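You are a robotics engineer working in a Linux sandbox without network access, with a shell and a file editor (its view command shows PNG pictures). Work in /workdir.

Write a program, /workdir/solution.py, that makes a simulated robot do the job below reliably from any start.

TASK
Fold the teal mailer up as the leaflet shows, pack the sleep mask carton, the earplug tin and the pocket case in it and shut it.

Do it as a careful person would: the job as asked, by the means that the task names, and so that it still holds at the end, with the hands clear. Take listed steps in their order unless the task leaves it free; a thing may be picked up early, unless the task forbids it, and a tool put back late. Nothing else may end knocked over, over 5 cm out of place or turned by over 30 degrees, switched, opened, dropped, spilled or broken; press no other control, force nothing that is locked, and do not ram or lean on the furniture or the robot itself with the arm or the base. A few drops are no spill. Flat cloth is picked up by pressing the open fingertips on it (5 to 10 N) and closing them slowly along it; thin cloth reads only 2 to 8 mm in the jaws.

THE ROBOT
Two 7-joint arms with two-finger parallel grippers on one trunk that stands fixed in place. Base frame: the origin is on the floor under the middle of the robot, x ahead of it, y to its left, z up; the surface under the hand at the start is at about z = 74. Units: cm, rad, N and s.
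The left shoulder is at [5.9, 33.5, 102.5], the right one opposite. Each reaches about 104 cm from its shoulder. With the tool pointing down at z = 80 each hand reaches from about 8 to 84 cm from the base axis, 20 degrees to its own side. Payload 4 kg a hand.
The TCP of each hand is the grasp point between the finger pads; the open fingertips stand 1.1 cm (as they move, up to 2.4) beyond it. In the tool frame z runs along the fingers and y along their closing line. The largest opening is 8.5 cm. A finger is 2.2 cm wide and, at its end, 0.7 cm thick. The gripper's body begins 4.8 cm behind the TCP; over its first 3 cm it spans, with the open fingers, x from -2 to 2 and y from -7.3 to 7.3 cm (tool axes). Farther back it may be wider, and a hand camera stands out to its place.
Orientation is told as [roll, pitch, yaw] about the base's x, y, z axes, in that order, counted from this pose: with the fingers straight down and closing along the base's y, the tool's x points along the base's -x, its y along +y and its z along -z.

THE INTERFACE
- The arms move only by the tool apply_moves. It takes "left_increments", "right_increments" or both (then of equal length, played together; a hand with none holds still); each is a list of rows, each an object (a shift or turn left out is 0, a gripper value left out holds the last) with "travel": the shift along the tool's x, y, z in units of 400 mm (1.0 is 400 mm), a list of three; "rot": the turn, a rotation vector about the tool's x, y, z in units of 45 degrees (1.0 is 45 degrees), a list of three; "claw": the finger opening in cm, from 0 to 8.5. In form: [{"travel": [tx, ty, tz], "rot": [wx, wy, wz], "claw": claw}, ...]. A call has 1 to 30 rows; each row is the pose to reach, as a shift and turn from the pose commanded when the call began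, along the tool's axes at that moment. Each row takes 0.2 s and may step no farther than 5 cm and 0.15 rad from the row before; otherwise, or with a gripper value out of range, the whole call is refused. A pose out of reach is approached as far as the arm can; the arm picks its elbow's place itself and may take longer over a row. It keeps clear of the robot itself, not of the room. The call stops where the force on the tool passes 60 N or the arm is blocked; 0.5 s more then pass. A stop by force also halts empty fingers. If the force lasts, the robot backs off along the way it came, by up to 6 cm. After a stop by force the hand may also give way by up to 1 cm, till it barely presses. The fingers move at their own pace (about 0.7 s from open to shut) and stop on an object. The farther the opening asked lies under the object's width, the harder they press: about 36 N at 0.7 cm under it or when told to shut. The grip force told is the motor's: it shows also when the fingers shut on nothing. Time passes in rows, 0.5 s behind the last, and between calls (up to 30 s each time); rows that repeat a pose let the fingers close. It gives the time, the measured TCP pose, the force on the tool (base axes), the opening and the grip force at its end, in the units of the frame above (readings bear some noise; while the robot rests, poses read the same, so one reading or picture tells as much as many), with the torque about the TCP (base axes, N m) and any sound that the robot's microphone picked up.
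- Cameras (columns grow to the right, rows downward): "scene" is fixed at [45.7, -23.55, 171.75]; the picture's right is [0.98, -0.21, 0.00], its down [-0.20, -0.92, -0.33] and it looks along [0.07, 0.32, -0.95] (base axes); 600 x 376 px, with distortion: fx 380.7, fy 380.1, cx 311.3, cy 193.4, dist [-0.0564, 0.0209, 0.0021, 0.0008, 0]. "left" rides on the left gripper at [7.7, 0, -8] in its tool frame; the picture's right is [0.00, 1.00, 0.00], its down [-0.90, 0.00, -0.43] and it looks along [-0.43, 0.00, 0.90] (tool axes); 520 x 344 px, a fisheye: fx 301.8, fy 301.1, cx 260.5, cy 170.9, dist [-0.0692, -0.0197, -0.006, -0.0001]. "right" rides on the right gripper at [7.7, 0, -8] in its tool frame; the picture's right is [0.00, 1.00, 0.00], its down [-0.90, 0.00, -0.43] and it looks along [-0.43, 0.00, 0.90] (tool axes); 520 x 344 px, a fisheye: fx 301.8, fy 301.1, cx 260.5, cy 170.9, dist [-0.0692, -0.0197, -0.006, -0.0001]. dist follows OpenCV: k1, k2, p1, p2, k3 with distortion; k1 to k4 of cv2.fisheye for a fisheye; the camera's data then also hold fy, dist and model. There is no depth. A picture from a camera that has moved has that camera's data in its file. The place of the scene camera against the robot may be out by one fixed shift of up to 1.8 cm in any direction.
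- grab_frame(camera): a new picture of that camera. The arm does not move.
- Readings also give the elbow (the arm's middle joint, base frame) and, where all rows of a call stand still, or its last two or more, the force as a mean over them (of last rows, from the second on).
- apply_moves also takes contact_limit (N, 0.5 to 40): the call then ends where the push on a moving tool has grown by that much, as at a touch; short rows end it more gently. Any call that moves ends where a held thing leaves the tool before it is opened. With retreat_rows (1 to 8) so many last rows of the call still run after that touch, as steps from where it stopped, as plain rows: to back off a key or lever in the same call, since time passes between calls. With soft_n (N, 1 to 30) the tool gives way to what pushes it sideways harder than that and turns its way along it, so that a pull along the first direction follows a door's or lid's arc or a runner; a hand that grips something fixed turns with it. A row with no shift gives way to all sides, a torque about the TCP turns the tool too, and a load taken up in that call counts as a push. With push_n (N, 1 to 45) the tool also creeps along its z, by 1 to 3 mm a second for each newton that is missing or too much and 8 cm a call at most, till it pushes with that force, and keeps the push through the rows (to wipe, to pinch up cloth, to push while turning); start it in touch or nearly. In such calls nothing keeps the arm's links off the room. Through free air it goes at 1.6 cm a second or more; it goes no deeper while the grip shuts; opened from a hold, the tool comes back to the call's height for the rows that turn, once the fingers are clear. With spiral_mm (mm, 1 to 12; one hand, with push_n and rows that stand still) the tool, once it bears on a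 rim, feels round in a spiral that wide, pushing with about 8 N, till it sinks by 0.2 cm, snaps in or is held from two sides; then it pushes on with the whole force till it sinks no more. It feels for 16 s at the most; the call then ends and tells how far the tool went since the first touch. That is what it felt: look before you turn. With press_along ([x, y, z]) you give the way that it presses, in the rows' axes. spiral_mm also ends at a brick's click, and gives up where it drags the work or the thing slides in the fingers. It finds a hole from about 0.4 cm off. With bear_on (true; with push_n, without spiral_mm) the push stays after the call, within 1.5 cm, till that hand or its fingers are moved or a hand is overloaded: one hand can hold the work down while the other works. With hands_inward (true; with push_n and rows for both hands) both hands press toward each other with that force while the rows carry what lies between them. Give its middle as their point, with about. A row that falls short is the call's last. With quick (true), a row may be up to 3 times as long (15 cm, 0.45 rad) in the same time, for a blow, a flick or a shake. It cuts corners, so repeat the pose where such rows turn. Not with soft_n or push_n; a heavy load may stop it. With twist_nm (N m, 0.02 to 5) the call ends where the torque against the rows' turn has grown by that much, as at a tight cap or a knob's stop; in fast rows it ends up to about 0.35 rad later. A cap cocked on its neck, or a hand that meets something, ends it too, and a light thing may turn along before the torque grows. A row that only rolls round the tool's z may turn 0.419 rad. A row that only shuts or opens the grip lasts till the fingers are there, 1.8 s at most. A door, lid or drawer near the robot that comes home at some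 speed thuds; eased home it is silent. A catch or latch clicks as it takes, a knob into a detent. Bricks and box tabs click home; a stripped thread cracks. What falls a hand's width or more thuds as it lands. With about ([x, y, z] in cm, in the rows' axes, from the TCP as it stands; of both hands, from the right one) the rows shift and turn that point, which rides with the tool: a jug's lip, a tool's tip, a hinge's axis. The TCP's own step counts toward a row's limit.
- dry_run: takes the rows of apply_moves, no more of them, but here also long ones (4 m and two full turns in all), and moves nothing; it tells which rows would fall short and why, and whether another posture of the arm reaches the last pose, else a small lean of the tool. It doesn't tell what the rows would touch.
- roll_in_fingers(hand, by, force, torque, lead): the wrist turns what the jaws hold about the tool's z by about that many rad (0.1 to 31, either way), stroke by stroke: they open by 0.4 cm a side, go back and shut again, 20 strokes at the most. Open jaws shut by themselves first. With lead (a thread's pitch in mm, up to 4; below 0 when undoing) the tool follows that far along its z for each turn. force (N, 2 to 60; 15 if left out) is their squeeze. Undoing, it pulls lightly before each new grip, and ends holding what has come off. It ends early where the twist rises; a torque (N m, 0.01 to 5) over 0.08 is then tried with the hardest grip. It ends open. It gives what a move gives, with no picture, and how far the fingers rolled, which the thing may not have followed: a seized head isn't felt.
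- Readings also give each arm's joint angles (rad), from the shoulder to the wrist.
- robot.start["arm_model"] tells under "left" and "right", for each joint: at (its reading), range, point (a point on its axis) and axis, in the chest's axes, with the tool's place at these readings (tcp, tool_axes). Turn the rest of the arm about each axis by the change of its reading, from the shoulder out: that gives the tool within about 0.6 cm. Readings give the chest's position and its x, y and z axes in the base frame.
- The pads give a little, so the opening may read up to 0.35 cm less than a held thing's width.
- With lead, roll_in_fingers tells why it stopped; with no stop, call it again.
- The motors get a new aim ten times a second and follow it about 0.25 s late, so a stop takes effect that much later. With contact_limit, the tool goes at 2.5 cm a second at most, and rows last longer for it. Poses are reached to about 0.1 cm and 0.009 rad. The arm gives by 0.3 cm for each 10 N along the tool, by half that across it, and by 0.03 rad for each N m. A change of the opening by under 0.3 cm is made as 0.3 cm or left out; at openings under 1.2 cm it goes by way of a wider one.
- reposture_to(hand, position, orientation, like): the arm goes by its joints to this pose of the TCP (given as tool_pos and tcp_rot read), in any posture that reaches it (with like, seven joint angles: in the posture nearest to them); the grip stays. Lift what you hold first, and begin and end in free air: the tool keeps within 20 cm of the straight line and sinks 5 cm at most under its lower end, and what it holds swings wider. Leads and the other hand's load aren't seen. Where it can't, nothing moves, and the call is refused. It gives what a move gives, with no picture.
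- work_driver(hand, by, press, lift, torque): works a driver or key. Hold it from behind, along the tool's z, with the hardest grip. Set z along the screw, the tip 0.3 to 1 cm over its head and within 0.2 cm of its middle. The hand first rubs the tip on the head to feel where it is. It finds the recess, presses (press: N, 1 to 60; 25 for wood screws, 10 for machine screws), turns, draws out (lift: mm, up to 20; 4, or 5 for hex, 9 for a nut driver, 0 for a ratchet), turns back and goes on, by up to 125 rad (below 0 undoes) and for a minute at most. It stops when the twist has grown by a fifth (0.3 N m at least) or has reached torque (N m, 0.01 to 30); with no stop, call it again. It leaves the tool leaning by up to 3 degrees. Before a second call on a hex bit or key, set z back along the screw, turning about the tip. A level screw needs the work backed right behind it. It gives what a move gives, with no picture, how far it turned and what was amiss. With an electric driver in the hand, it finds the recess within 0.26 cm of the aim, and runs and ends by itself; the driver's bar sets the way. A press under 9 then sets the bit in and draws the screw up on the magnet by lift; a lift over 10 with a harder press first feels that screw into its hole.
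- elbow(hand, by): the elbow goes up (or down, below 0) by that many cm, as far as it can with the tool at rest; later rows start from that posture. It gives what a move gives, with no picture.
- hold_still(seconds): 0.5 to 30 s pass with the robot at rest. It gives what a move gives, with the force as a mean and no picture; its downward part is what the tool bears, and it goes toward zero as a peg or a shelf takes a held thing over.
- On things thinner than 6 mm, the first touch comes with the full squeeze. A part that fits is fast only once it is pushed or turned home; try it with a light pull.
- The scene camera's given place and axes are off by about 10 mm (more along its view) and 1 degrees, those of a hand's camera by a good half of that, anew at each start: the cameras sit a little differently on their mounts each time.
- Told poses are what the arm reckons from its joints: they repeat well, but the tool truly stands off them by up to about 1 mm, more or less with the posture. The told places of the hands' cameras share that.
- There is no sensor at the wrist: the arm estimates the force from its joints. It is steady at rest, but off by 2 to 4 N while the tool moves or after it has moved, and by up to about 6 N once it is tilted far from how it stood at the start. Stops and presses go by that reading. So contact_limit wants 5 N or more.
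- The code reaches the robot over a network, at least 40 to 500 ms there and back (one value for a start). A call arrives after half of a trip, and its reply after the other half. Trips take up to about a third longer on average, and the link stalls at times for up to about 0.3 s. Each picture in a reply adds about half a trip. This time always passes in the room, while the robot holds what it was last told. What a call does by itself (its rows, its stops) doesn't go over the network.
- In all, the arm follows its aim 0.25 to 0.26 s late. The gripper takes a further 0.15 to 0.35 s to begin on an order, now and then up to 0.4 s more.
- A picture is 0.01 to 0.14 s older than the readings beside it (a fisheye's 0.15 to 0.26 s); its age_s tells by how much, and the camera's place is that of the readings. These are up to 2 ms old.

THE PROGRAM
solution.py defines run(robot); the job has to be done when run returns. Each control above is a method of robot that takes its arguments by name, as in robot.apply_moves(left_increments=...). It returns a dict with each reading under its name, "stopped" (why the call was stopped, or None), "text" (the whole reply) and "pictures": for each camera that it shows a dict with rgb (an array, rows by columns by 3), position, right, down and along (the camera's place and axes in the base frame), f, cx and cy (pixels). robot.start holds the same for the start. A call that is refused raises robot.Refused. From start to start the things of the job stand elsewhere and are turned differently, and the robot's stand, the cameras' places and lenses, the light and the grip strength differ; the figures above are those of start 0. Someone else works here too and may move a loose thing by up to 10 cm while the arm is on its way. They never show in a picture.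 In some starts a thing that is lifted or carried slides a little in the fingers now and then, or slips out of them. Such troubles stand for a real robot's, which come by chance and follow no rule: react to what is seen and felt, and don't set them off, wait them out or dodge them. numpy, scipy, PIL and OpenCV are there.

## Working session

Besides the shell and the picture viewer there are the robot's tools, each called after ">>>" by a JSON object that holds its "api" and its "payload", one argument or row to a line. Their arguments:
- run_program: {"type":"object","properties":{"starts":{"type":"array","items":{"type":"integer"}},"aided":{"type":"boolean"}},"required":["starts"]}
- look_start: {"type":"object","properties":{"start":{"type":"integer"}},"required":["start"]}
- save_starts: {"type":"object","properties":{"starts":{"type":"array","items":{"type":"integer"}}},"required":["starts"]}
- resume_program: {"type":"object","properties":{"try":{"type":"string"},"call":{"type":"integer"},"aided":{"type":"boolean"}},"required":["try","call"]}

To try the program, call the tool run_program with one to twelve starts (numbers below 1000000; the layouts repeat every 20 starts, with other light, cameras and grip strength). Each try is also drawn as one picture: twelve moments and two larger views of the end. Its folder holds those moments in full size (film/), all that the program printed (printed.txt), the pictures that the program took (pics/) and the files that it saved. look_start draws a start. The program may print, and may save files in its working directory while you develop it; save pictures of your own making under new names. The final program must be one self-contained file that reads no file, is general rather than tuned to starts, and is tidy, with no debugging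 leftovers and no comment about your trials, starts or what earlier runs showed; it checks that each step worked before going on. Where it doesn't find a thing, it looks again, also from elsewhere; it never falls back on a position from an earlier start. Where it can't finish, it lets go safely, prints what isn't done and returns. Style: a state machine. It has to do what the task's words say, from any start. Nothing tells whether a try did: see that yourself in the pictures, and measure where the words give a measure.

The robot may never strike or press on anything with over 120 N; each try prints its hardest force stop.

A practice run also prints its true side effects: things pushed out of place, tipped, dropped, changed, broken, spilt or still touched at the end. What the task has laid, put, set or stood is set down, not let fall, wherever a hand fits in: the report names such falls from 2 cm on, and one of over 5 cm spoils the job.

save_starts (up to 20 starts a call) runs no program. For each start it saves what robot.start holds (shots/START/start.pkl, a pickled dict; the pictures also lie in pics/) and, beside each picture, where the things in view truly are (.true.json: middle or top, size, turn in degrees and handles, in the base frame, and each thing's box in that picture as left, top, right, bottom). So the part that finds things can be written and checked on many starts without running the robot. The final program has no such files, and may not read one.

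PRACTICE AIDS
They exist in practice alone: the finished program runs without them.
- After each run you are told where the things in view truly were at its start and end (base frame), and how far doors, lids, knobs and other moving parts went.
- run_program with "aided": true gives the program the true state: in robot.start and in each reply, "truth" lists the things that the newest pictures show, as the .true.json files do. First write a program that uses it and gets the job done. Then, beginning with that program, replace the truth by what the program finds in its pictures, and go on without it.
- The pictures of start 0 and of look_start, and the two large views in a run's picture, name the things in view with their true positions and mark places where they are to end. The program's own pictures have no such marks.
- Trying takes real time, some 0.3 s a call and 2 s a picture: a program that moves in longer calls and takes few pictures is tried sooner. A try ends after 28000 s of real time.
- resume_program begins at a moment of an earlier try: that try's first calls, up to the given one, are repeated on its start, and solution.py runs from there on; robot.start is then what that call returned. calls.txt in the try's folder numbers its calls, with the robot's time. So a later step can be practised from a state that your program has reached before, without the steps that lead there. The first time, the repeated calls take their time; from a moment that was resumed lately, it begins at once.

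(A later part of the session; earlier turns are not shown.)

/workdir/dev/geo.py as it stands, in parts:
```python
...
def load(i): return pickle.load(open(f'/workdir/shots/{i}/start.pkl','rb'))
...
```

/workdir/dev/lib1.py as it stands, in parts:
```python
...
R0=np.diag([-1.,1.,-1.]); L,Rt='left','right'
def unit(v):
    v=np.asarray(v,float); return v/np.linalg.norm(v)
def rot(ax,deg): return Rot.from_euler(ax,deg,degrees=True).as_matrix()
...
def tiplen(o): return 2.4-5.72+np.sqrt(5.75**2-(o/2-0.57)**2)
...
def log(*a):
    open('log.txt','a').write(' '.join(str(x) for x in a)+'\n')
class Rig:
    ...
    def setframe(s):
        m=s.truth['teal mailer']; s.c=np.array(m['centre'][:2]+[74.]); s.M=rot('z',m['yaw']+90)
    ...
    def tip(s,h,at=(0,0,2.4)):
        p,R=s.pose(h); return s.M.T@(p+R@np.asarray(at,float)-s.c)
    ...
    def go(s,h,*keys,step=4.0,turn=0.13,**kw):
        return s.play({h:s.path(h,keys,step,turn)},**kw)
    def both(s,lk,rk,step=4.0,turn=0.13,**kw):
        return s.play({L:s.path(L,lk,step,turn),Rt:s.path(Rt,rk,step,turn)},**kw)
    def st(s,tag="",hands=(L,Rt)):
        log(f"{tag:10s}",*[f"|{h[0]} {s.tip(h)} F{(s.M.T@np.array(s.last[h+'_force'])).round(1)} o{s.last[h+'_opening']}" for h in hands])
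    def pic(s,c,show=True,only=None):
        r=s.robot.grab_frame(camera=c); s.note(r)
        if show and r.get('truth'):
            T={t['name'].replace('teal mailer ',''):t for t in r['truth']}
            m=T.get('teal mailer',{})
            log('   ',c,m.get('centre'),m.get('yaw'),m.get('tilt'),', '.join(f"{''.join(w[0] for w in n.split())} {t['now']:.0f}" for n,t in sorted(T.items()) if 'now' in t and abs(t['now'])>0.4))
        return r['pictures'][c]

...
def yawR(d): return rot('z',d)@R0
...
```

View /workdir/runs/011_start11/film.png

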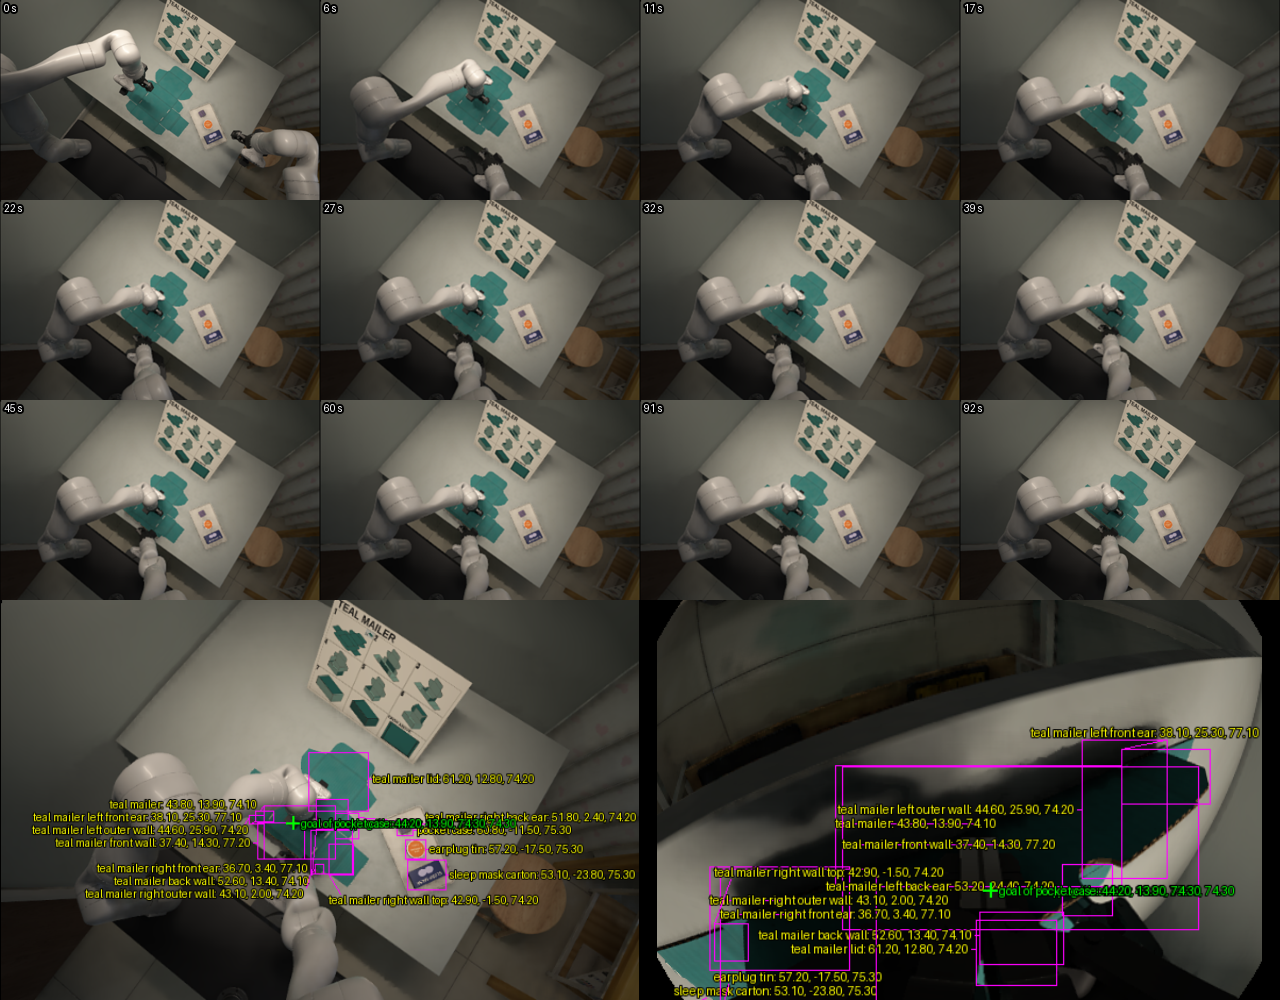

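```bash
cd /workdir; cut -c1-200 runs/014_start11/log.txt; echo; cut -c1-200 runs/015_start11/log.txt; python3 -c "
import json;T=json.load(open('shots/11/pics/000_scene.true.json'))
for t in T['things']: print({k:v for k,v in t.items() if k!='box'})" | cut -c1-330
```

```text
pin        |l [ 4.28 -1.02 -1.04] F[ 4.  -1.6 11.4] o8.55 |r [-14.52 -10.    14.05] F[-1.9 -0.   1.1] o0.0
x face
table      |r [-14.14  -2.95   0.03] F[ 0.  -2.   8.1] o0.0
edge       |l [ 4.27 -1.01 -1.04] F[ 4.  -1.6 11.5] o8.55 |r [-13.13  -2.98   0.13] F[-9.3  0.   3.1] o0.0
lift       |r [-13.11  -2.98   0.42] F[-9.  -0.4  0.1] o0.0
    left [48.4, 13.8, 74.1] -94.0 0 fw 3
lift       |r [-13.04  -2.99   0.85] F[-7.9 -0.4 -1. ] o0.0
    left [48.4, 13.8, 74.2] -94.0 0 fw 6
x face hard
table      |r [-14.19  -2.96   0.02] F[ 0.5 -1.8  7.8] o0.0
edge       |l [ 4.31 -0.99 -1.04] F[ 5.  -1.8 10.6] o8.55 |r [-12.67  -2.92   0.04] F[-10.8  -3.4   3.5] o0.0
lift       |r [-12.65  -2.92   0.38] F[-9.9 -1.9  1.7] o0.0
    left [48.8, 13.8, 74.1] -94.0 0 fw 3
lift       |r [-12.59  -2.98   0.78] F[-9.8 -0.8  0.2] o0.0
    left [48.9, 13.8, 74.2] -94.0 0 fw 7
x face lean in
table      |r [-14.1   -2.96   0.19] F[-4.3 -1.1  6.1] o0.0
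edge       |l [ 4.27 -1.01 -1.06] F[ 4.2 -1.9 10.8] o8.55 |r [-12.69  -2.96   0.24] F[-5.  -0.1  1.9] o0.0
lift       |r [-12.3   -2.93   0.69] F[-0.7 -1.3  0.4] o0.0
    left [48.8, 13.8, 74.1] -94.0 0 fw 1
lift       |r [-12.26  -2.95   1.18] F[ 0.5 -0.3 -0.5] o0.0
    left [48.8, 13.8, 74.1] -94.0 0 fw 1
back of finger
table      |r [-13.82  -3.     0.01] F[-2.4 -1.6  9.3] o0.0
edge       |l [ 4.25 -1.01 -1.06] F[ 3.9 -1.9 10.9] o8.55 |r [-12.19  -2.92   0.04] F[-6.2 -0.3 -0.5] o0.0
lift       |r [-12.16  -2.93   0.44] F[-5.3  0.5 -1.2] o0.0
    left [48.8, 13.8, 74.1] -94.0 0 fw 4
lift       |r [-11.93  -3.01   0.96] F[-1.3 -0.8  0.6] o0.0
    left [48.8, 13.8, 74.1] -94.0 0 fw 1
back of finger lean in
table      |r [-13.79  -2.96   0.07] F[-1.8  0.4  4.7] o0.0
edge       |l [ 4.24 -1.02 -1.06] F[ 3.7 -1.9 10.9] o8.55 |r [-12.23  -3.01   0.07] F[-6.3 -3.   0.9] o0.0
lift       |r [-12.2   -3.03   0.4 ] F[-4.5 -1.9 -1.1] o0.0
    left [48.8, 13.8, 74.1] -94.0 0 fw 3
lift       |r [-12.19  -2.99   0.65] F[-3.8 -1.4 -1.7] o0.0
    left [48.8, 13.8, 74.1] -94.0 0 fw 5
pad
table      |r [-11.08  -3.04   0.18] F[-1.6 -3.8 10.9] o4.03
edge       |l [ 4.23 -1.02 -1.06] F[ 3.7 -1.8 11. ] o8.55 |r [-9.54 -2.93  0.21] F[-6.4 -0.3  5.4] o4.07
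lift       |r [-9.51 -2.92  0.36] F[-5.   0.4  0.4] o4.07
    left [48.8, 13.8, 74.1] -94.0 0 fw 2
lift       |r [-9.51 -2.97  0.75] F[-4.4  1.7 -1.6] o4.03
    left [48.8, 13.8, 74.1] -94.0 0 fw 5

pin        |l [ 4.27 -1.   -1.03] F[ 7.9 -0.1 19.3] o8.55 |r [-14.54  -9.99  14.03] F[-2.4  0.   1.1] o0.0
edge       |l [ 4.22 -1.   -1.07] F[ 7.6  0.5 19.5] o8.55 |r [-13.17  -2.99   0.05] F[-13.1  -2.6   5.2] o0.0
   contact r 6.4196878059271825 z0 0.01780480146506136
lift 25    |r [-11.91  -2.99   2.42] F[-0.9 -0.4 -0.1] o0.0
    left [48.3, 13.8, 74.1] -94.0 0 
lift 45    |r [-10.88  -3.01   4.3 ] F[ 0.3 -0.6 -0.1] o0.0
    left [48.3, 13.8, 74.1] -94.0 0 
   ! ['right hand out of reach, approached as far as the arm can: row 1 (row 1: the arm would meet the other arm; short by 0.5 cm and 0.0 rad)']
nt call last):
  File "solution.py", line 79, in run
    try: main(robot)
         ~~~~^^^^^^^
  File "solution.py", line 104, in main
    carry(g,Rt,(-5.65,-3),(-1,0),6.25,R0,65,cam=L)
    ~~~~~^^^^^^^^^^^^^^^^^^^^^^^^^^^^^^^^^^^^^^^^^
  File "solution.py", line 93, in carry
    g.go(h,*[P(Ln-push*(1-0.45*min(a,45)/45),a,z0+0.13*(1-np.cos(np.radians(a)))) for a in np.linspace(a0,a1,n+1)[1:]]); g.st(f'lift {a1}',[h]); a0=a1
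    ~~~~^^^^^^^^^^^^^^^^^^^^^^^^^^^^^^^^^^^^^^^^^^^^^^^^^^^^^^^^^^^^^^^^^^^^^^^^^^^^^^^^^^^^^^^^^^^^^^^^^^^^^^^^^^^^^^^
  File "solution.py", line 64, in go
    return s.play({h:s.path(h,keys,step,turn)},**kw)
           ~~~~~~^^^^^^^^^^^^^^^^^^^^^^^^^^^^^^^^^^^
  File "solution.py", line 62, in play
    if any('out of reach' in l or 'short' in l for l in extra): raise Stop()
                                                                ^^^^^^^^^^^^
<run_path>.Stop

{'name': 'teal mailer', 'centre': [48.5, 13.8, 74.1], 'size': [17.6, 11.3, 0.3], 'yaw': -94.0, 'tilt': 0, 'foot_top_z': [74.0, 74.3]}
{'name': 'sleep mask carton', 'centre': [53.1, -23.8, 75.3], 'size': [9.5, 4.8, 1.8], 'yaw': 148.0, 'tilt': 0, 'foot_top_z': [74.4, 76.2]}
{'name': 'teal mailer inside', 'top': [48.9, 13.8, 74.3], 'size': [13.2, 8.6], 'yaw': -94.0}
{'name': 'earplug tin', 'centre': [57.2, -17.5, 75.3], 'size': [5.3, 5.3, 1.8], 'yaw': 136.0, 'tilt': 0, 'foot_top_z': [74.4, 76.2]}
{'name': 'pocket case', 'centre': [60.8, -11.5, 75.3], 'size': [3.5, 3.5, 1.8], 'yaw': 152.0, 'tilt': 0, 'foot_top_z': [74.4, 76.2]}
{'name': 'teal mailer left outer wall', 'centre': [49.4, 25.8, 74.1], 'moves': 'turns', 'axis': [1.0, -0.07, 0.0], 'pivot': [49.1, 22.6, 74.1], 'now': -0.0, 'shut_open': [90.0, 0.0]}
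{'name': 'teal mailer left wall top', 'centre': [49.6, 29.3, 74.1], 'moves': 'turns', 'axis': [1.0, -0.07, 0.0], 'pivot': [49.6, 28.9, 74.1], 'now': 0.0, 'shut_open': [90.0, 0.0]}
{'name': 'teal mailer left back ear', 'centre': [57.9, 24.2, 74.1], 'handles': [[57.7, 26.1, 74.1]], 'moves': 'turns', 'axis': [1.0, -0.07, 0.0], 'pivot': [58.0, 21.6, 74.1], 'now': 0.0, 'shut_open': [90.0, 0.0]}
{'name': 'teal mailer left front ear', 'centre': [40.6, 25.4, 74.1], 'handles': [[41.2, 27.3, 74.1]], 'moves': 'turns', 'axis': [1.0, -0.07, 0.0], 'pivot': [40.3, 23.0, 74.1], 'now': -0.0, 'shut_open': [90.0, 0.0]}
{'name': 'teal mailer back wall', 'centre': [57.3, 13.2, 74.1], 'moves': 'turns', 'axis': [-0.07, -1.0, 0.0], 'pivot': [54.1, 13.4, 74.1], 'now': -0.0, 'shut_open': [90.0, 0.0]}
{'name': 'order tray', 'centre': [57.0, -17.9, 74.5], 'size': [14.0, 24.0, 1.1], 'yaw': 146.0, 'tilt': 0, 'foot_top_z': [74.0, 75.1]}
{'name': 'teal mailer left inner wall', 'centre': [49.9, 32.7, 74.1], 'handles': [[50.0, 35.0, 74.1]], 'moves': 'turns', 'axis': [1.0, -0.07, 0.0], 'pivot': [49.6, 29.6, 74.1], 'now': 0.0, 'shut_open': [90.0, 0.0]}
{'name': 'teal mailer front wall', 'centre': [39.7, 14.5, 74.1], 'moves': 'turns', 'axis': [0.07, 1.0, 0.0], 'pivot': [42.8, 14.2, 74.1], 'now': 0.0, 'shut_open': [90.0, 0.0]}
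{'name': 'teal mailer left lid wing', 'centre': [66.6, 22.5, 74.1], 'handles': [[68.0, 24.7, 74.1]], 'moves': 'turns', 'axis': [1.0, -0.07, 0.0], 'pivot': [66.3, 20.2, 74.1], 'now': 0.0, 'shut_open': [90.0, 0.0]}
{'name': 'teal mailer lid', 'centre': [65.9, 12.5, 74.1], 'moves': 'turns', 'axis': [-0.07, -1.0, 0.0], 'pivot': [60.4, 13.0, 74.1], 'now': -0.0, 'shut_open': [90.0, 0.0]}
{'name': 'teal mailer right outer wall', 'centre': [47.6, 1.9, 74.1], 'moves': 'turns', 'axis': [-1.0, 0.07, 0.0], 'pivot': [47.8, 5.0, 74.1], 'now': -0.0, 'shut_open': [90.0, 0.0]}
```

```bash
cd /workdir; cat > dev/exp.py <<'EOF'
def fine(g,h,hinge,out,Ln,R,angles,push=0.75,cam=L,sink=0.0):
    K=g.K; hinge=np.array(hinge+(0,),float); out=np.array(out+(0,),float); up=np.array([0,0,1.])
    at=(-1.1 if R[:,0]@out>0 else 1.1,0,2.4)
    def P(r,a=0,z=0): a=np.radians(a); return K(hinge+out*r*np.cos(a)+up*(r*np.sin(a)+z),R,0,at)
    g.go(h,P(Ln+1,0,4),P(Ln+1,0,0.5),P(Ln+1,0,-0.25)+(0.3,))
    z0=g.tip(h,at)[2]
    g.go(h,P(Ln+1,0,z0-sink),P(Ln-push,0,z0-0.03-sink),step=0.4); g.st('edge')
    for a in angles:
        g.go(h,P(Ln-push,a,z0-sink),step=0.3); t=g.tip(h,at)-hinge
        log(f'a {a} tip r {np.hypot(t@out,t[2]):.2f} ang {np.degrees(np.arctan2(t[2],t@out)):.1f} F',(g.M.T@np.array(g.last[h+'_force'])).round(1)); g.pic(cam)
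    g.go(h,P(Ln+1.5,angles[-1])); g.pic(cam)
def main(robot):
    g=Rig(robot); g.setframe(); K=g.K
    RP=rot('z',180)@R0
    op=(0,0,1.1)
    g.both([K((0,5,18),rot('z',90)@R0,8.5,op),K((4.3,-1,12),RP,8.5,op)],[K((-14.5,-10,14),R0,0)]); 
    g.go(L,K((5,-1,1.5),RP,8.5,op))
    g.go(L,K((5,-1,0.3),RP,None,op),K((3.9,-1,-1.1),RP,None,op),step=0.4); g.st(f'pin')
    fine(g,Rt,(-5.65,-3),(-1,0),6.25,R0,[4,8,11,14,17,20,24,28,32])
    g.go(Rt,K((-12,-20,14),R0),K((0,-23,10),yawR(-90)),K((0,-23,10),yawR(-180)),K((0,-23,10),yawR(-270)))
    g.go(L,K((4.3,-1,4),RP,None,op),K((1,2,4),yawR(100),None,op),K((1,2,4),yawR(90),8.5),K((1,2,0.5),yawR(90),8.5,op))
    g.go(L,K((1,2,0.3),yawR(90),None,op),K((1,1.2,-1.1),yawR(90),None,op),step=0.4); g.st(f'pin')
    fine(g,Rt,(1,-15.83),(0,-1),6.0,yawR(-270),[5,10,15,20,25,30,40,50],cam='scene',push=0.5)
EOF
cat dev/lib1.py dev/exp.py > solution.py
```

```text
(no output)
```

>>> {"api": "run_program", "payload": {
  "starts": [11],
  "aided": true
}}

```text
start 11: the program ran to its end; ended at 64 s after 49 calls; force stops 0; side effects: order box is still touched; order box back is still touched; picture: runs/016_start11/film.png
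truly, at the start (base frame, cm): teal mailer middle [48.5, 13.8, 74.1], turned -94.0 degrees; sleep mask carton middle [53.1, -23.8, 75.3], turned 148.0 degrees; teal mailer inside top [48.9, 13.8, 74.3], turned -94.0 degrees; earplug tin middle [57.2, -17.5, 75.3], turned 136.0 degrees; pocket case middle [60.8, -11.5, 75.3], turned 152.0 degrees; teal mailer left outer wall middle [49.4, 25.8, 74.1], turned to -0.0 degrees (shut 90.0, open 0.0); teal mailer left wall top middle [49.6, 29.3, 74.1], turned to 0.0 degrees (shut 90.0, open 0.0); teal mailer left back ear middle [57.9, 24.2, 74.1], turned to 0.0 degrees (shut 90.0, open 0.0); teal mailer left front ear middle [40.6, 25.4, 74.1], turned to -0.0 degrees (shut 90.0, open 0.0); teal mailer back wall middle [57.3, 13.2, 74.1], turned to -0.0 degrees (shut 90.0, open 0.0); order tray middle [57.0, -17.9, 74.5], turned 146.0 degrees; teal mailer left inner wall middle [49.9, 32.7, 74.1], turned to 0.0 degrees (shut 90.0, open 0.0); teal mailer front wall middle [39.7, 14.5, 74.1], turned to 0.0 degrees (shut 90.0, open 0.0); teal mailer left lid wing middle [66.6, 22.5, 74.1], turned to 0.0 degrees (shut 90.0, open 0.0); teal mailer lid middle [65.9, 12.5, 74.1], turned to -0.0 degrees (shut 90.0, open 0.0); teal mailer right outer wall middle [47.6, 1.9, 74.1], turned to -0.0 degrees (shut 90.0, open 0.0)
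truly, at the end (base frame, cm): teal mailer middle [48.0, 13.6, 74.1], turned -94.0 degrees; sleep mask carton middle [53.1, -23.8, 75.3], turned 148.0 degrees; teal mailer inside top [48.4, 13.6, 74.3], turned -94.0 degrees; earplug tin middle [57.2, -17.5, 75.3], turned 136.0 degrees; pocket case middle [60.8, -11.5, 75.3], turned 152.0 degrees; teal mailer back wall middle [56.8, 13.0, 74.1], turned to 0.0 degrees (shut 90.0, open 0.0); teal mailer right inner wall middle [46.7, -5.1, 75.1], turned to 17.2 degrees (shut 90.0, open 0.0); teal mailer right wall top middle [46.9, -1.8, 74.2], turned to -0.2 degrees (shut 90.0, open 0.0); teal mailer left outer wall middle [48.9, 25.6, 74.2], turned to 0.8 degrees (shut 90.0, open 0.0); teal mailer front wall middle [39.3, 14.2, 74.2], turned to 0.1 degrees (shut 90.0, open 0.0); teal mailer left back ear middle [57.5, 24.0, 74.2], turned to 0.0 degrees (shut 90.0, open 0.0); teal mailer right outer wall middle [47.2, 1.6, 74.2], turned to 0.0 degrees (shut 90.0, open 0.0); teal mailer left wall top middle [49.1, 29.1, 74.2], turned to -0.0 degrees (shut 90.0, open 0.0); teal mailer left front ear middle [40.2, 25.2, 74.2], turned to 0.0 degrees (shut 90.0, open 0.0); teal mailer right back ear middle [55.9, 2.0, 74.2], turned to 0.1 degrees (shut 90.0, open 0.0); order tray middle [57.0, -17.9, 74.5], turned 146.0 degrees
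truly, parts that move: teal mailer left outer wall turns from 90 (shut) to 0 (open) degrees: -0 at the start, -0 to 0.8 on the way, 0.8 at the end; teal mailer left wall top turns from 90 (shut) to 0 (open) degrees: 0 at the start, 0 to 0 on the way, -0 at the end; teal mailer left back ear turns from 90 (shut) to 0 (open) degrees: 0 at the start, 0 to 0 on the way, 0 at the end; teal mailer left front ear turns from 90 (shut) to 0 (open) degrees: -0 at the start, -0 to -0 on the way, 0 at the end; teal mailer back wall turns from 90 (shut) to 0 (open) degrees: -0 at the start, -0 to 0.4 on the way, 0 at the end; teal mailer left inner wall turns from 90 (shut) to 0 (open) degrees: 0 at the start, 0 to 0 on the way, 0 at the end; teal mailer front wall turns from 90 (shut) to 0 (open) degrees: 0 at the start, 0 to 13.8 on the way, 0.1 at the end; teal mailer left lid wing turns from 90 (shut) to 0 (open) degrees: 0 at the start, 0 to 0 on the way, -0 at the end
```

```bash
cd /workdir; dev/lg | cut -c1-170
```

```text
runs/016_start11
pin        |l [ 4.98 -0.98 -1.05] F[ 7.9 -0.7 20.9] o8.55 |r [-14.53 -10.    14.06] F[-1.9  0.1  0.6] o0.0
edge       |l [ 4.94 -0.98 -1.05] F[ 7.9 -0.8 20.5] o8.55 |r [-13.09  -3.01   0.06] F[-12.2  -1.5   4. ] o0.0
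a 4 tip r 6.34 ang 2.1 F [-11.5  -0.6  -0.2]
    left [48.4, 13.8, 74.1] -94.0 0 fw 2
a 8 tip r 6.34 ang 5.6 F [-11.8  -1.7  -2.4]
    left [48.4, 13.8, 74.1] -94.0 0 fw 5
a 11 tip r 6.33 ang 7.5 F [-12.3  -0.8  -2.7]
    left [48.4, 13.8, 74.2] -94.0 0 fw 7
a 14 tip r 6.33 ang 10.0 F [-10.5  -1.5  -3.1]
    left [48.4, 13.8, 74.2] -94.0 0 fw 10
a 17 tip r 6.35 ang 12.8 F [-10.1  -1.2  -2.6]
    left [48.4, 13.8, 74.2] -94.0 0 fw 12
a 20 tip r 6.36 ang 15.3 F [-12.1  -0.9  -1.5]
    left [48.4, 13.8, 74.2] -94.0 0 fw 14
a 24 tip r 5.56 ang 24.4 F [-1.2  0.5 -0.1]
    left [48.4, 13.8, 74.1] -94.0 0 
a 28 tip r 5.57 ang 28.7 F [-2.3  0.5  1.2]
    left [48.4, 13.8, 74.1] -94.0 0 
a 32 tip r 5.53 ang 32.8 F [-1.9  2.   1.4]
    left [48.4, 13.8, 74.1] -94.0 0 
    left [48.4, 13.8, 74.1] -94.0 0 
pin        |l [ 1.26  1.73 -1.09] F[-4.6  8.9 25.6] o8.59 |r [ -0.05 -22.99  10.09] F[-1.6  0.2  0.8] o0.0
edge       |l [ 1.25  1.72 -1.09] F[-4.3  8.5 25.9] o8.59 |r [  0.82 -23.23   0.03] F[ -3.9 -11.1   5.1] o0.0
a 5 tip r 6.29 ang 2.9 F [ -1.4 -10.   -0.2]
    scene [48.0, 13.6, 74.1] -94.0 0 low 1, riw 1, row 1, rwt 1
a 10 tip r 6.29 ang 7.1 F [-0.9 -9.8  1.1]
    scene [48.0, 13.6, 74.1] -94.0 0 low 1, riw 3, row 1, rwt 3
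a 15 tip r 6.28 ang 11.8 F [ -1.8 -12.7   1.2]
    scene [48.0, 13.6, 74.1] -94.0 0 low 1, riw 6, rwt 6
a 20 tip r 6.29 ang 16.5 F [ -2.2 -13.3   1.5]
    scene [48.0, 13.6, 74.1] -94.0 0 low 1, riw 8, rwt 8
a 25 tip r 6.31 ang 21.4 F [ -4.2 -14.6   2.9]
    scene [48.0, 13.6, 74.1] -94.0 0 low 1, riw 11, rwt 10
a 30 tip r 6.34 ang 26.1 F [ -4.8 -15.1   3.3]
    scene [48.0, 13.6, 74.1] -94.0 0 low 1, riw 14, rwt 12
a 40 tip r 6.36 ang 35.7 F [ -4.7 -15.7   7.7]
    scene [48.0, 13.6, 74.1] -94.0 0 low 1, riw 22, rwt 13
a 50 tip r 6.33 ang 47.2 F [ -5.5 -13.7  11.7]
    scene [48.0, 13.6, 74.1] -94.0 0 low 1, riw 42, rwt 6
    scene [48.0, 13.6, 74.1] -94.0 0 low 1, riw 17
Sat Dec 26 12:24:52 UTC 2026
```

```bash
cd /workdir; cat >> dev/lib1.py <<'EOF'
UP=np.array([0,0,1.])
def two(g,A,B,out,lean=0,o=8.5):
    """pose with the inner corners of the two open fingertips at A and B (mailer frame); tool x points along out"""
    y=unit(B-A); x=out*np.cos(np.radians(lean))-UP*np.sin(np.radians(lean)); x=unit(x-y*(x@y)); z=np.cross(x,y)
    if z[2]>0: y=-y; z=-z
    return g.K((A+B)/2,np.c_[x,y,z],o,(-1.1,0,tiplen(o)))
EOF
cat > dev/exp.py <<'EOF'
def walk(g,h,hinge,out,Ln,cam=L,push=0.6):
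    hinge=np.array(hinge+(0,),float); out=np.array(out+(0,),float); al=np.cross(UP,out)*4.6
    def P(ra,za,rb,zb,lean=0): return two(g,hinge+al+out*ra+UP*za,hinge-al+out*rb+UP*zb,out,lean)
    def rep(tag):
        a=g.tip(h,(-1.1,4.6,1.1))-hinge; b=g.tip(h,(-1.1,-4.6,1.1))-hinge
        log(f'{tag} r,z {a@out:.2f} {a[2]:.2f} | {b@out:.2f} {b[2]:.2f} F',(g.M.T@np.array(g.last[h+'_force'])).round(1)); g.pic(cam)
    g.go(h,P(Ln+1,4,Ln+1.5,4),P(Ln+1,.5,Ln+1.5,.5),P(Ln+1,-.25,Ln+1.5,-.25)+(0.3,)); rep('table')
    z0=g.tip(h,(-1.1,0,1.1))[2]-0.03; r=Ln-push
    g.go(h,P(Ln+1,z0,Ln+1.5,z0),P(r,z0-.1,r+.5,z0),step=0.4); rep('edge')
    g.go(h,P(r-.1,z0+1.1,r+.5,z0),turn=0.04); rep('A up')
    g.go(h,P(r+.5,z0+1.1,r-.1,z0),turn=0.04); rep('B in')
    g.go(h,P(r+.4,z0+.6,r-.2,z0+.6),turn=0.04); rep('level')
    for a in (22,30,40,50,60,70):
        rr=r*np.cos(np.radians(a)); z=Ln*np.sin(np.radians(a))-1.1-0.012*max(0,a-22)
        ln=max(0,a-22)*0.4
        g.go(h,P(rr,z,rr,z,ln),step=0.6); rep(f'a {a}')
    g.go(h,P(Ln+1,4,Ln+1,4,20)); g.pic(cam)
def main(robot):
    g=Rig(robot); g.setframe(); K=g.K
    RP=rot('y',15)@rot('z',180)@R0
    op=(0,0,1.1)
    g.both([K((0,5,18),rot('z',90)@R0,8.5,op),K((4.3,-1,12),RP,8.5,op)],[K((-14.5,-10,14),R0,8.5)]); 
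    g.go(L,K((4.4,0,1.5),RP,8.5,op))
    g.go(L,K((4.4,0,0.6),RP,None,op),K((3.5,0,-0.7),RP,None,op),step=0.4); g.st(f'pin')
    walk(g,Rt,(-5.65,0),(-1,0),6.25)
EOF
cat dev/lib1.py dev/exp.py > solution.py
```

```text
(no output)
```

>>> {"api": "run_program", "payload": {
  "starts": [11],
  "aided": true
}}

```text
start 11: the program ran to its end; ended at 31 s after 27 calls; force stops 0; side effects: order box is still touched; picture: runs/017_start11/film.png
truly, at the start (base frame, cm): teal mailer middle [48.5, 13.8, 74.1], turned -94.0 degrees; sleep mask carton middle [53.1, -23.8, 75.3], turned 148.0 degrees; teal mailer inside top [48.9, 13.8, 74.3], turned -94.0 degrees; earplug tin middle [57.2, -17.5, 75.3], turned 136.0 degrees; pocket case middle [60.8, -11.5, 75.3], turned 152.0 degrees; teal mailer left outer wall middle [49.4, 25.8, 74.1], turned to -0.0 degrees (shut 90.0, open 0.0); teal mailer left wall top middle [49.6, 29.3, 74.1], turned to 0.0 degrees (shut 90.0, open 0.0); teal mailer left back ear middle [57.9, 24.2, 74.1], turned to 0.0 degrees (shut 90.0, open 0.0); teal mailer left front ear middle [40.6, 25.4, 74.1], turned to -0.0 degrees (shut 90.0, open 0.0); teal mailer back wall middle [57.3, 13.2, 74.1], turned to -0.0 degrees (shut 90.0, open 0.0); order tray middle [57.0, -17.9, 74.5], turned 146.0 degrees; teal mailer left inner wall middle [49.9, 32.7, 74.1], turned to 0.0 degrees (shut 90.0, open 0.0); teal mailer front wall middle [39.7, 14.5, 74.1], turned to 0.0 degrees (shut 90.0, open 0.0); teal mailer left lid wing middle [66.6, 22.5, 74.1], turned to 0.0 degrees (shut 90.0, open 0.0); teal mailer lid middle [65.9, 12.5, 74.1], turned to -0.0 degrees (shut 90.0, open 0.0); teal mailer right outer wall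 middle [47.6, 1.9, 74.1], turned to -0.0 degrees (shut 90.0, open 0.0)
truly, at the end (base frame, cm): teal mailer middle [48.5, 13.8, 74.2], turned -94.0 degrees; sleep mask carton middle [53.1, -23.8, 75.3], turned 148.0 degrees; teal mailer inside top [48.9, 13.8, 74.3], turned -94.0 degrees; earplug tin middle [57.2, -17.5, 75.3], turned 136.0 degrees; pocket case middle [60.8, -11.5, 75.3], turned 152.0 degrees; teal mailer back wall middle [57.3, 13.2, 74.2], turned to 0.1 degrees (shut 90.0, open 0.0); teal mailer front wall middle [40.1, 14.4, 75.7], turned to 29.1 degrees (shut 90.0, open 0.0); teal mailer right back ear middle [56.3, 2.2, 74.2], turned to 0.1 degrees (shut 90.0, open 0.0); teal mailer left back ear middle [58.0, 24.2, 74.2], turned to 0.1 degrees (shut 90.0, open 0.0); teal mailer right front ear middle [39.4, 3.5, 75.6], turned to -0.0 degrees (shut 90.0, open 0.0); teal mailer right outer wall middle [47.6, 1.9, 74.2], turned to 0.6 degrees (shut 90.0, open 0.0); teal mailer lid middle [65.9, 12.5, 74.2], turned to -0.0 degrees (shut 90.0, open 0.0); teal mailer left outer wall middle [49.4, 25.8, 74.2], turned to 0.6 degrees (shut 90.0, open 0.0); teal mailer left front ear middle [41.0, 25.4, 75.6], turned to -0.0 degrees (shut 90.0, open 0.0); teal mailer right wall top middle [47.4, -1.6, 74.2], turned to -0.0 degrees (shut 90.0, open 0.0); teal mailer left wall top middle [49.6, 29.3, 74.2], turned to -0.0 degrees (shut 90.0, open 0.0)
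truly, parts that move: teal mailer left outer wall turns from 90 (shut) to 0 (open) degrees: -0 at the start, -0 to 1.2 on the way, 0.6 at the end; teal mailer left wall top turns from 90 (shut) to 0 (open) degrees: 0 at the start, 0 to 0 on the way, -0 at the end; teal mailer left back ear turns from 90 (shut) to 0 (open) degrees: 0 at the start, 0 to 0.1 on the way, 0.1 at the end; teal mailer left front ear turns from 90 (shut) to 0 (open) degrees: -0 at the start, -0 to -0 on the way, -0 at the end; teal mailer back wall turns from 90 (shut) to 0 (open) degrees: -0 at the start, -0 to 8.2 on the way, 0.1 at the end; teal mailer left inner wall turns from 90 (shut) to 0 (open) degrees: 0 at the start, 0 to 0 on the way, 0 at the end; teal mailer front wall turns from 90 (shut) to 0 (open) degrees: 0 at the start, 0 to 60.8 on the way, 29.1 at the end; teal mailer left lid wing turns from 90 (shut) to 0 (open) degrees: 0 at the start, 0 to 0 on the way, 0 at the end
```

```bash
cd /workdir; dev/lg | cut -c1-170
```

```text
runs/017_start11
pin        |l [ 4.04 -0.   -0.79] F[ 5.9 -0.7 18.8] o8.55 |r [-14.56 -10.03  14.05] F[-2.3 -0.5  0.8] o8.51
table r,z 7.81 0.02 | 7.34 0.00 F [-0.1 -0.6  5.4]
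    left [48.5, 13.8, 74.2] -94.0 0 
edge r,z 6.72 0.05 | 6.29 0.00 F [-9.  -1.4  5.6]
    left [48.5, 13.8, 74.1] -94.0 0 
A up r,z 6.77 0.05 | 6.25 1.14 F [-8.1 -3.   1.1]
    left [48.5, 13.8, 74.4] -94.0 3 bw 3, fw 2
B in r,z 6.21 0.02 | 6.62 1.09 F [-8.2 -1.3  1.3]
    left [48.5, 13.8, 74.4] -94.0 3 bw 3, fw 2
level r,z 6.17 0.51 | 6.60 0.49 F [-7.5  0.6  0.2]
    left [48.5, 13.8, 74.6] -94.0 4 bw 4, fw 3, low 0, row 0
a 22 r,z 6.12 1.19 | 6.12 1.19 F [-11.    0.9  -0.2]
    left [48.5, 13.8, 74.7] -94.0 6 bw 6, fw 4, low 1, row 1
a 30 r,z 5.93 1.85 | 5.93 1.87 F [-14.4   1.2   2.4]
    left [48.5, 13.8, 74.9] -94.0 7 bw 7, fw 6, low 1, row 1
a 40 r,z 5.61 2.70 | 5.61 2.75 F [-16.9  -0.4   1.9]
    left [48.6, 13.8, 74.9] -94.0 8 bw 8, fw 12, low 1, row 1
a 50 r,z 4.09 3.47 | 4.10 3.45 F [-8.8 -0.4  2.4]
    left [48.6, 13.8, 74.2] -94.0 0 fw 46, low 1, row 1
a 60 r,z 3.15 3.91 | 3.17 3.87 F [-4.8  1.7  2.2]
    left [48.6, 13.8, 74.2] -94.0 0 fw 56, low 1, row 1
a 70 r,z 2.18 4.31 | 2.20 4.29 F [-6.4  0.8 -0.2]
    left [48.6, 13.8, 74.4] -94.0 3 bw 3, fw 61, low 1, row 1
    left [48.5, 13.8, 74.2] -94.0 0 fw 29, low 1, row 1
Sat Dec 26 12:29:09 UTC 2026
```

```bash
cd /workdir; cat >> dev/lib1.py <<'EOF'
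def ori(yaw,lu=0,lv=0):
    """tool down at this yaw, wrist leaned toward (lu,lv) degrees"""
    return Rot.from_rotvec(np.radians([-lv,lu,0])).as_matrix()@yawR(yaw)
def cs(a): return np.cos(np.radians(a)),np.sin(np.radians(a))
def pin(g,h,u,v,R,depth=1.5,z=0.27,pre=(0,0),high=9):
    K=g.K; low=z+1.1*abs(R[2,0])+0.45*abs(R[2,1])
    g.go(h,K((u,v,high),R,0),K((u,v,low+1.0),R,0))
    g.go(h,K((u,v,low),R),K((u+pre[0],v+pre[1],low-depth),R),step=0.5); g.st('pin',[h])
def lift(g,h,dz=10):
    p,R=g.cmd[h]; g.go(h,(p+[0,0,2.0],R,None,0.7),(p+[0,0,dz],R))
def walk(g,h,amax,push=0.6,cam=L):
    hinge=np.array([-5.65,0,0]); out=np.array([-1.,0,0]); al=np.cross(UP,out)*4.6; Ln=6.25
    def P(ra,za,rb,zb,lean=0): return two(g,hinge+al+out*ra+UP*za,hinge-al+out*rb+UP*zb,out,lean)
    g.go(h,P(Ln+1,4,Ln+1.5,4),P(Ln+1,.5,Ln+1.5,.5),P(Ln+1,-.25,Ln+1.5,-.25)+(0.3,))
    z0=g.tip(h,(-1.1,0,1.1))[2]-0.03; r=Ln-push
    g.go(h,P(Ln+1,z0,Ln+1.5,z0),P(r,z0-.1,r+.5,z0),step=0.4); g.st('edge',[h])
    g.go(h,P(r-.1,z0+1.0,r+.5,z0),P(r+.5,z0+1.0,r-.1,z0),P(r+.4,z0+.6,r-.2,z0+.6),turn=0.04); g.pic(cam)
    for aa in ((22,30,40),(50,60,70),(80,90,100),(amax,)):
        ks=[]
        for a in aa:
            c,s=cs(a); rho=np.interp(a,[0,60,90],[Ln,Ln,5.2]); 
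            rr=np.interp(a,[0,60,90],[r,r,5.0])*c; z=rho*s-np.interp(a,[22,60,90],[1.1,1.2,0])
            ks.append(P(rr,z,rr,z,np.interp(a,[15,70],[0,22])))
        g.go(h,*ks,step=0.8); g.st(f'a {a}',[h]); g.pic(cam)
    g.go(h,P(3,6,3,6,22),P(Ln,8,Ln,8,20)); g.pic(cam)
EOF
cat > dev/exp.py <<'EOF'
def main(robot):
    g=Rig(robot); g.setframe(); K=g.K
    g.both([K((0,5,18),ori(90),0),K((3,3,14),ori(180,20,10),0)],[K((-14.5,-10,14),R0,8.5)]); 
    pin(g,L,2.5,2,ori(180,20,10),1.4,pre=(-0.6,0))
    walk(g,Rt,118)
    g.go(Rt,K((-10,-25,16),R0,0))
    lift(g,L,12); g.pic(L); g.setframe()
    # pinch
    def W(a,r,v,o,lv=0):
        c,s=cs(a); return K((-5.65-r*c,v,0.135+r*s),rot('y',a-90)@ori(270,0,lv),o)
    g.go(L,K((-5,4,14),ori(270),8.5),W(70,10,4,8.5),W(70,3,4,7)); g.pic(L)
    g.go(L,W(70,3,4,0)); g.st('pinch',[L]); g.pic('scene')
    for a in (90,115,130,137):
        a0=a-20
        g.go(L,*[W(x,3,4,0) for x in np.linspace(max(70,a0),a,4)]); g.st(f'a {a}',[L]); g.pic('scene')
    g.go(L,*[W(x,3,4,0) for x in np.linspace(130,75,7)]); g.st(f'back',[L]); g.pic('scene')
    p,R,_=W(75,3,4,0)
    g.go(L,(p+[0,0,8],R)); g.st('up',[L]); g.pic('scene');g.pic(Rt)
EOF
cat dev/lib1.py dev/exp.py > solution.py
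```

```text
(no output)
```

>>> {"api": "run_program", "payload": {
  "starts": [11],
  "aided": true
}}

```text
start 11: the program ran to its end; ended at 53 s after 37 calls; force stops 0; side effects: order box front is still touched; picture: runs/018_start11/film.png
truly, at the start (base frame, cm): teal mailer middle [48.5, 13.8, 74.1], turned -94.0 degrees; sleep mask carton middle [53.1, -23.8, 75.3], turned 148.0 degrees; teal mailer inside top [48.9, 13.8, 74.3], turned -94.0 degrees; earplug tin middle [57.2, -17.5, 75.3], turned 136.0 degrees; pocket case middle [60.8, -11.5, 75.3], turned 152.0 degrees; teal mailer left outer wall middle [49.4, 25.8, 74.1], turned to -0.0 degrees (shut 90.0, open 0.0); teal mailer left wall top middle [49.6, 29.3, 74.1], turned to 0.0 degrees (shut 90.0, open 0.0); teal mailer left back ear middle [57.9, 24.2, 74.1], turned to 0.0 degrees (shut 90.0, open 0.0); teal mailer left front ear middle [40.6, 25.4, 74.1], turned to -0.0 degrees (shut 90.0, open 0.0); teal mailer back wall middle [57.3, 13.2, 74.1], turned to -0.0 degrees (shut 90.0, open 0.0); order tray middle [57.0, -17.9, 74.5], turned 146.0 degrees; teal mailer left inner wall middle [49.9, 32.7, 74.1], turned to 0.0 degrees (shut 90.0, open 0.0); teal mailer front wall middle [39.7, 14.5, 74.1], turned to 0.0 degrees (shut 90.0, open 0.0); teal mailer left lid wing middle [66.6, 22.5, 74.1], turned to 0.0 degrees (shut 90.0, open 0.0); teal mailer lid middle [65.9, 12.5, 74.1], turned to -0.0 degrees (shut 90.0, open 0.0); teal mailer right outer wall middle [47.6, 1.9, 74.1], turned to -0.0 degrees (shut 90.0, open 0.0)
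truly, at the end (base frame, cm): teal mailer middle [48.1, 13.8, 80.5], turned -94.0 degrees; sleep mask carton middle [53.1, -23.8, 75.3], turned 148.0 degrees; teal mailer inside top [48.5, 13.8, 80.6], turned -94.0 degrees; earplug tin middle [57.2, -17.5, 75.3], turned 136.0 degrees; pocket case middle [60.8, -11.5, 75.3], turned 152.0 degrees; teal mailer front wall middle [41.8, 14.2, 84.8], turned to 61.8 degrees (shut 90.0, open 0.0); teal mailer left front ear middle [42.6, 25.2, 84.8], turned to -1.3 degrees (shut 90.0, open 0.0); teal mailer left outer wall middle [49.0, 25.7, 80.6], turned to 0.0 degrees (shut 90.0, open 0.0); teal mailer left wall top middle [49.2, 29.2, 80.6], turned to 0.0 degrees (shut 90.0, open 0.0); teal mailer right front ear middle [41.0, 3.3, 84.7], turned to -1.3 degrees (shut 90.0, open 0.0); teal mailer right inner wall middle [46.7, -5.1, 80.5], turned to 0.0 degrees (shut 90.0, open 0.0); teal mailer left inner wall middle [49.5, 32.6, 80.6], turned to 0.0 degrees (shut 90.0, open 0.0); teal mailer right wall top middle [47.0, -1.7, 80.5], turned to 0.0 degrees (shut 90.0, open 0.0); teal mailer back wall middle [56.7, 13.2, 78.5], turned to 0.2 degrees (shut 90.0, open 0.0); teal mailer right outer wall middle [47.2, 1.8, 80.5], turned to 0.1 degrees (shut 90.0, open 0.0); teal mailer left back ear middle [57.3, 24.1, 78.6], turned to 0.0 degrees (shut 90.0, open 0.0)
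truly, parts that move: teal mailer left outer wall turns from 90 (shut) to 0 (open) degrees: -0 at the start, -0 to -0 on the way, 0 at the end; teal mailer left wall top turns from 90 (shut) to 0 (open) degrees: 0 at the start, 0 to 0 on the way, 0 at the end; teal mailer left back ear turns from 90 (shut) to 0 (open) degrees: 0 at the start, 0 to 0 on the way, 0 at the end; teal mailer left front ear turns from 90 (shut) to 0 (open) degrees: -0 at the start, -1.8 to -0 on the way, -1.3 at the end; teal mailer back wall turns from 90 (shut) to 0 (open) degrees: -0 at the start, -0.1 to 0.2 on the way, 0.2 at the end; teal mailer left inner wall turns from 90 (shut) to 0 (open) degrees: 0 at the start, 0 to 0 on the way, 0 at the end; teal mailer front wall turns from 90 (shut) to 0 (open) degrees: 0 at the start, 0 to 136.5 on the way, 61.8 at the end; teal mailer left lid wing turns from 90 (shut) to 0 (open) degrees: 0 at the start, 0 to 0 on the way, 0 at the end
```

```bash
cd /workdir; dev/lg | cut -c1-170
```

```text
runs/018_start11
pin        |l [2.52 2.02 0.61] F[ 3.3 -0.3 23.7] o0.0
edge       |r [-13.26  -0.02  -1.25] F[-9.6 -1.   3.6] o8.51
    left [48.5, 13.8, 74.1] -94.0 0 fw 11
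a 40       |r [-11.55   0.02   1.31] F[-9.9 -0.4 -0.9] o8.51
    left [48.6, 13.8, 74.1] -94.0 0 fw 34
a 70       |r [-8.35  0.12  3.12] F[-3.5  2.   0.3] o8.51
    left [48.6, 13.8, 74.1] -94.0 0 fw 66
a 100      |r [-5.54  0.14  3.61] F[-4.6 -0.1  4.9] o8.51
    left [48.6, 13.8, 74.1] -94.0 0 fw 98
a 118      |r [-4.08  0.17  3.15] F[-4.   4.   3.6] o8.51
    left [48.6, 13.8, 74.1] -94.0 0 fw 115
    left [48.6, 13.8, 74.1] -94.0 0 fw 58
    left [48.2, 13.8, 74.1] -94.0 0 fw 58
    left [48.2, 13.8, 74.1] -94.0 0 fw 58
pinch      |l [-6.43  3.96  3.2 ] F[ 0.5 -1.9  3.1] o0.27
    scene [48.6, 13.7, 74.2] -94.0 0 fw 69
a 90       |l [-5.6   3.93  3.47] F[-2.4 -2.8  4.4] o0.27
    scene [48.3, 13.7, 74.2] -94.0 0 fw 90
a 115      |l [-4.34  3.93  3.12] F[-1.4 -1.7  5.5] o0.27
    scene [48.1, 13.7, 74.1] -94.0 0 fw 115
a 130      |l [-3.62  3.99  2.7 ] F[ 0.  -3.1  5.4] o0.27
    scene [48.1, 13.7, 74.1] -94.0 0 fw 130
a 137      |l [-3.34  3.98  2.42] F[ 1.3 -3.4  6. ] o0.27
    scene [48.1, 13.7, 74.1] -94.0 0 fw 136, lfe -2, rfe -2
back       |l [-6.39  4.    3.31] F[-1.7 -1.3  5.8] o0.27
    scene [48.3, 13.7, 74.2] -94.0 0 fw 74, lfe -1, rfe -1
up         |l [-6.45  4.1  11.  ] F[-2.4 -1.8 -2.2] o0.27
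    scene [48.1, 13.8, 80.5] -94.0 13 fw 62, lfe -1, rfe -1
    right [48.1, 13.8, 80.5] -94.0 13 fw 62, lfe -1, rfe -1
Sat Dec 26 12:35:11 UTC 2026
```

```bash
cd /workdir; cat >> dev/lib1.py <<'EOF'
def W(g,a,r,v,o,lv=0,dz=0,yaw=270):
    c,s=cs(a); return g.K((-5.65-r*c,v,0.135+r*s+dz),rot('y',a-90)@ori(yaw,0,lv),o)
def setf(g,x,y,yaw): g.c=np.array([x,y,74.]); g.M=rot('z',yaw+90)
EOF
cat > dev/exp.py <<'EOF'
def main(robot):
    g=Rig(robot); setf(g,48.3,13.7,-94); K=g.K
    RS=ori(-90,0,-65)
    g.both([W(g,70,3,4,None,dz=12)],[K((5,-24,14),ori(-60,0,-30),0),K((15.2,-18,9),RS,0)]); g.pic('scene')
    g.go(Rt,K((15.2,-17,3.4),RS),K((15.2,-9.5,3.4),RS)); g.st('under'); g.pic('scene')
    g.go(L,W(g,70,3,4,None,dz=0.1),step=2); g.pic('scene')
    op=(0,0,1.1)
    g.go(L,W(g,70,3,4,8.5,dz=0.1),K((-6.3,3,3),ori(270,4),8.5,op)); g.pic('scene')
    g.go(L,K((-6.3,3,0.6),ori(270,4),8.5,op),K((-6.3,3,-0.6),ori(270,4),8.5,op),step=0.5); g.st('pin'); g.pic('scene')
    def B(a,r=9.5):
        c,s=cs(a); return K((5.65+r*c+1.15*s,-9.5,0.135+r*s-1.15*c),RS)
    for a0,a1 in ((30,55),(60,85)):
        g.go(Rt,*[B(a) for a in np.linspace(a0,a1,4)]); g.st(f'a {a1}',[Rt]); g.pic('scene')
    g.go(Rt,*[B(a) for a in np.linspace(75,35,5)]); g.pic('scene')
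    R2=ori(270,0,15)
    g.go(L,K((-6.3,3,2),ori(270,4),8.5,op),K((-6.3,3,8),ori(270,4),8.5,op),K((-4,18.5,8),R2,8.5,op),K((0,18.5,5),R2,8.5,op),K((0,18.5,1.5),R2,8.5,op))
    g.go(L,K((0,18.5,0.5),R2,8.5,op),K((0,18.5,-0.7),R2,8.5,op),step=0.5); g.st('pin'); g.pic('scene')
    for a0,a1 in ((40,100),(105,125),(128,137),(139,145)):
        g.go(Rt,*[B(a) for a in np.linspace(a0,a1,7)]); g.st(f'a {a1}',[Rt]); g.pic('scene')
    g.go(Rt,*[B(a) for a in np.linspace(135,55,9)],K((15,-18,8),RS)); g.pic('scene'); g.pic(Rt)
EOF
cat dev/lib1.py dev/exp.py > solution.py; tail -3 runs/018_start11/calls.txt | cut -c1-100
```

```text
35 51.9 s apply_moves
36 52.2 s grab_frame
37 52.6 s grab_frame
```

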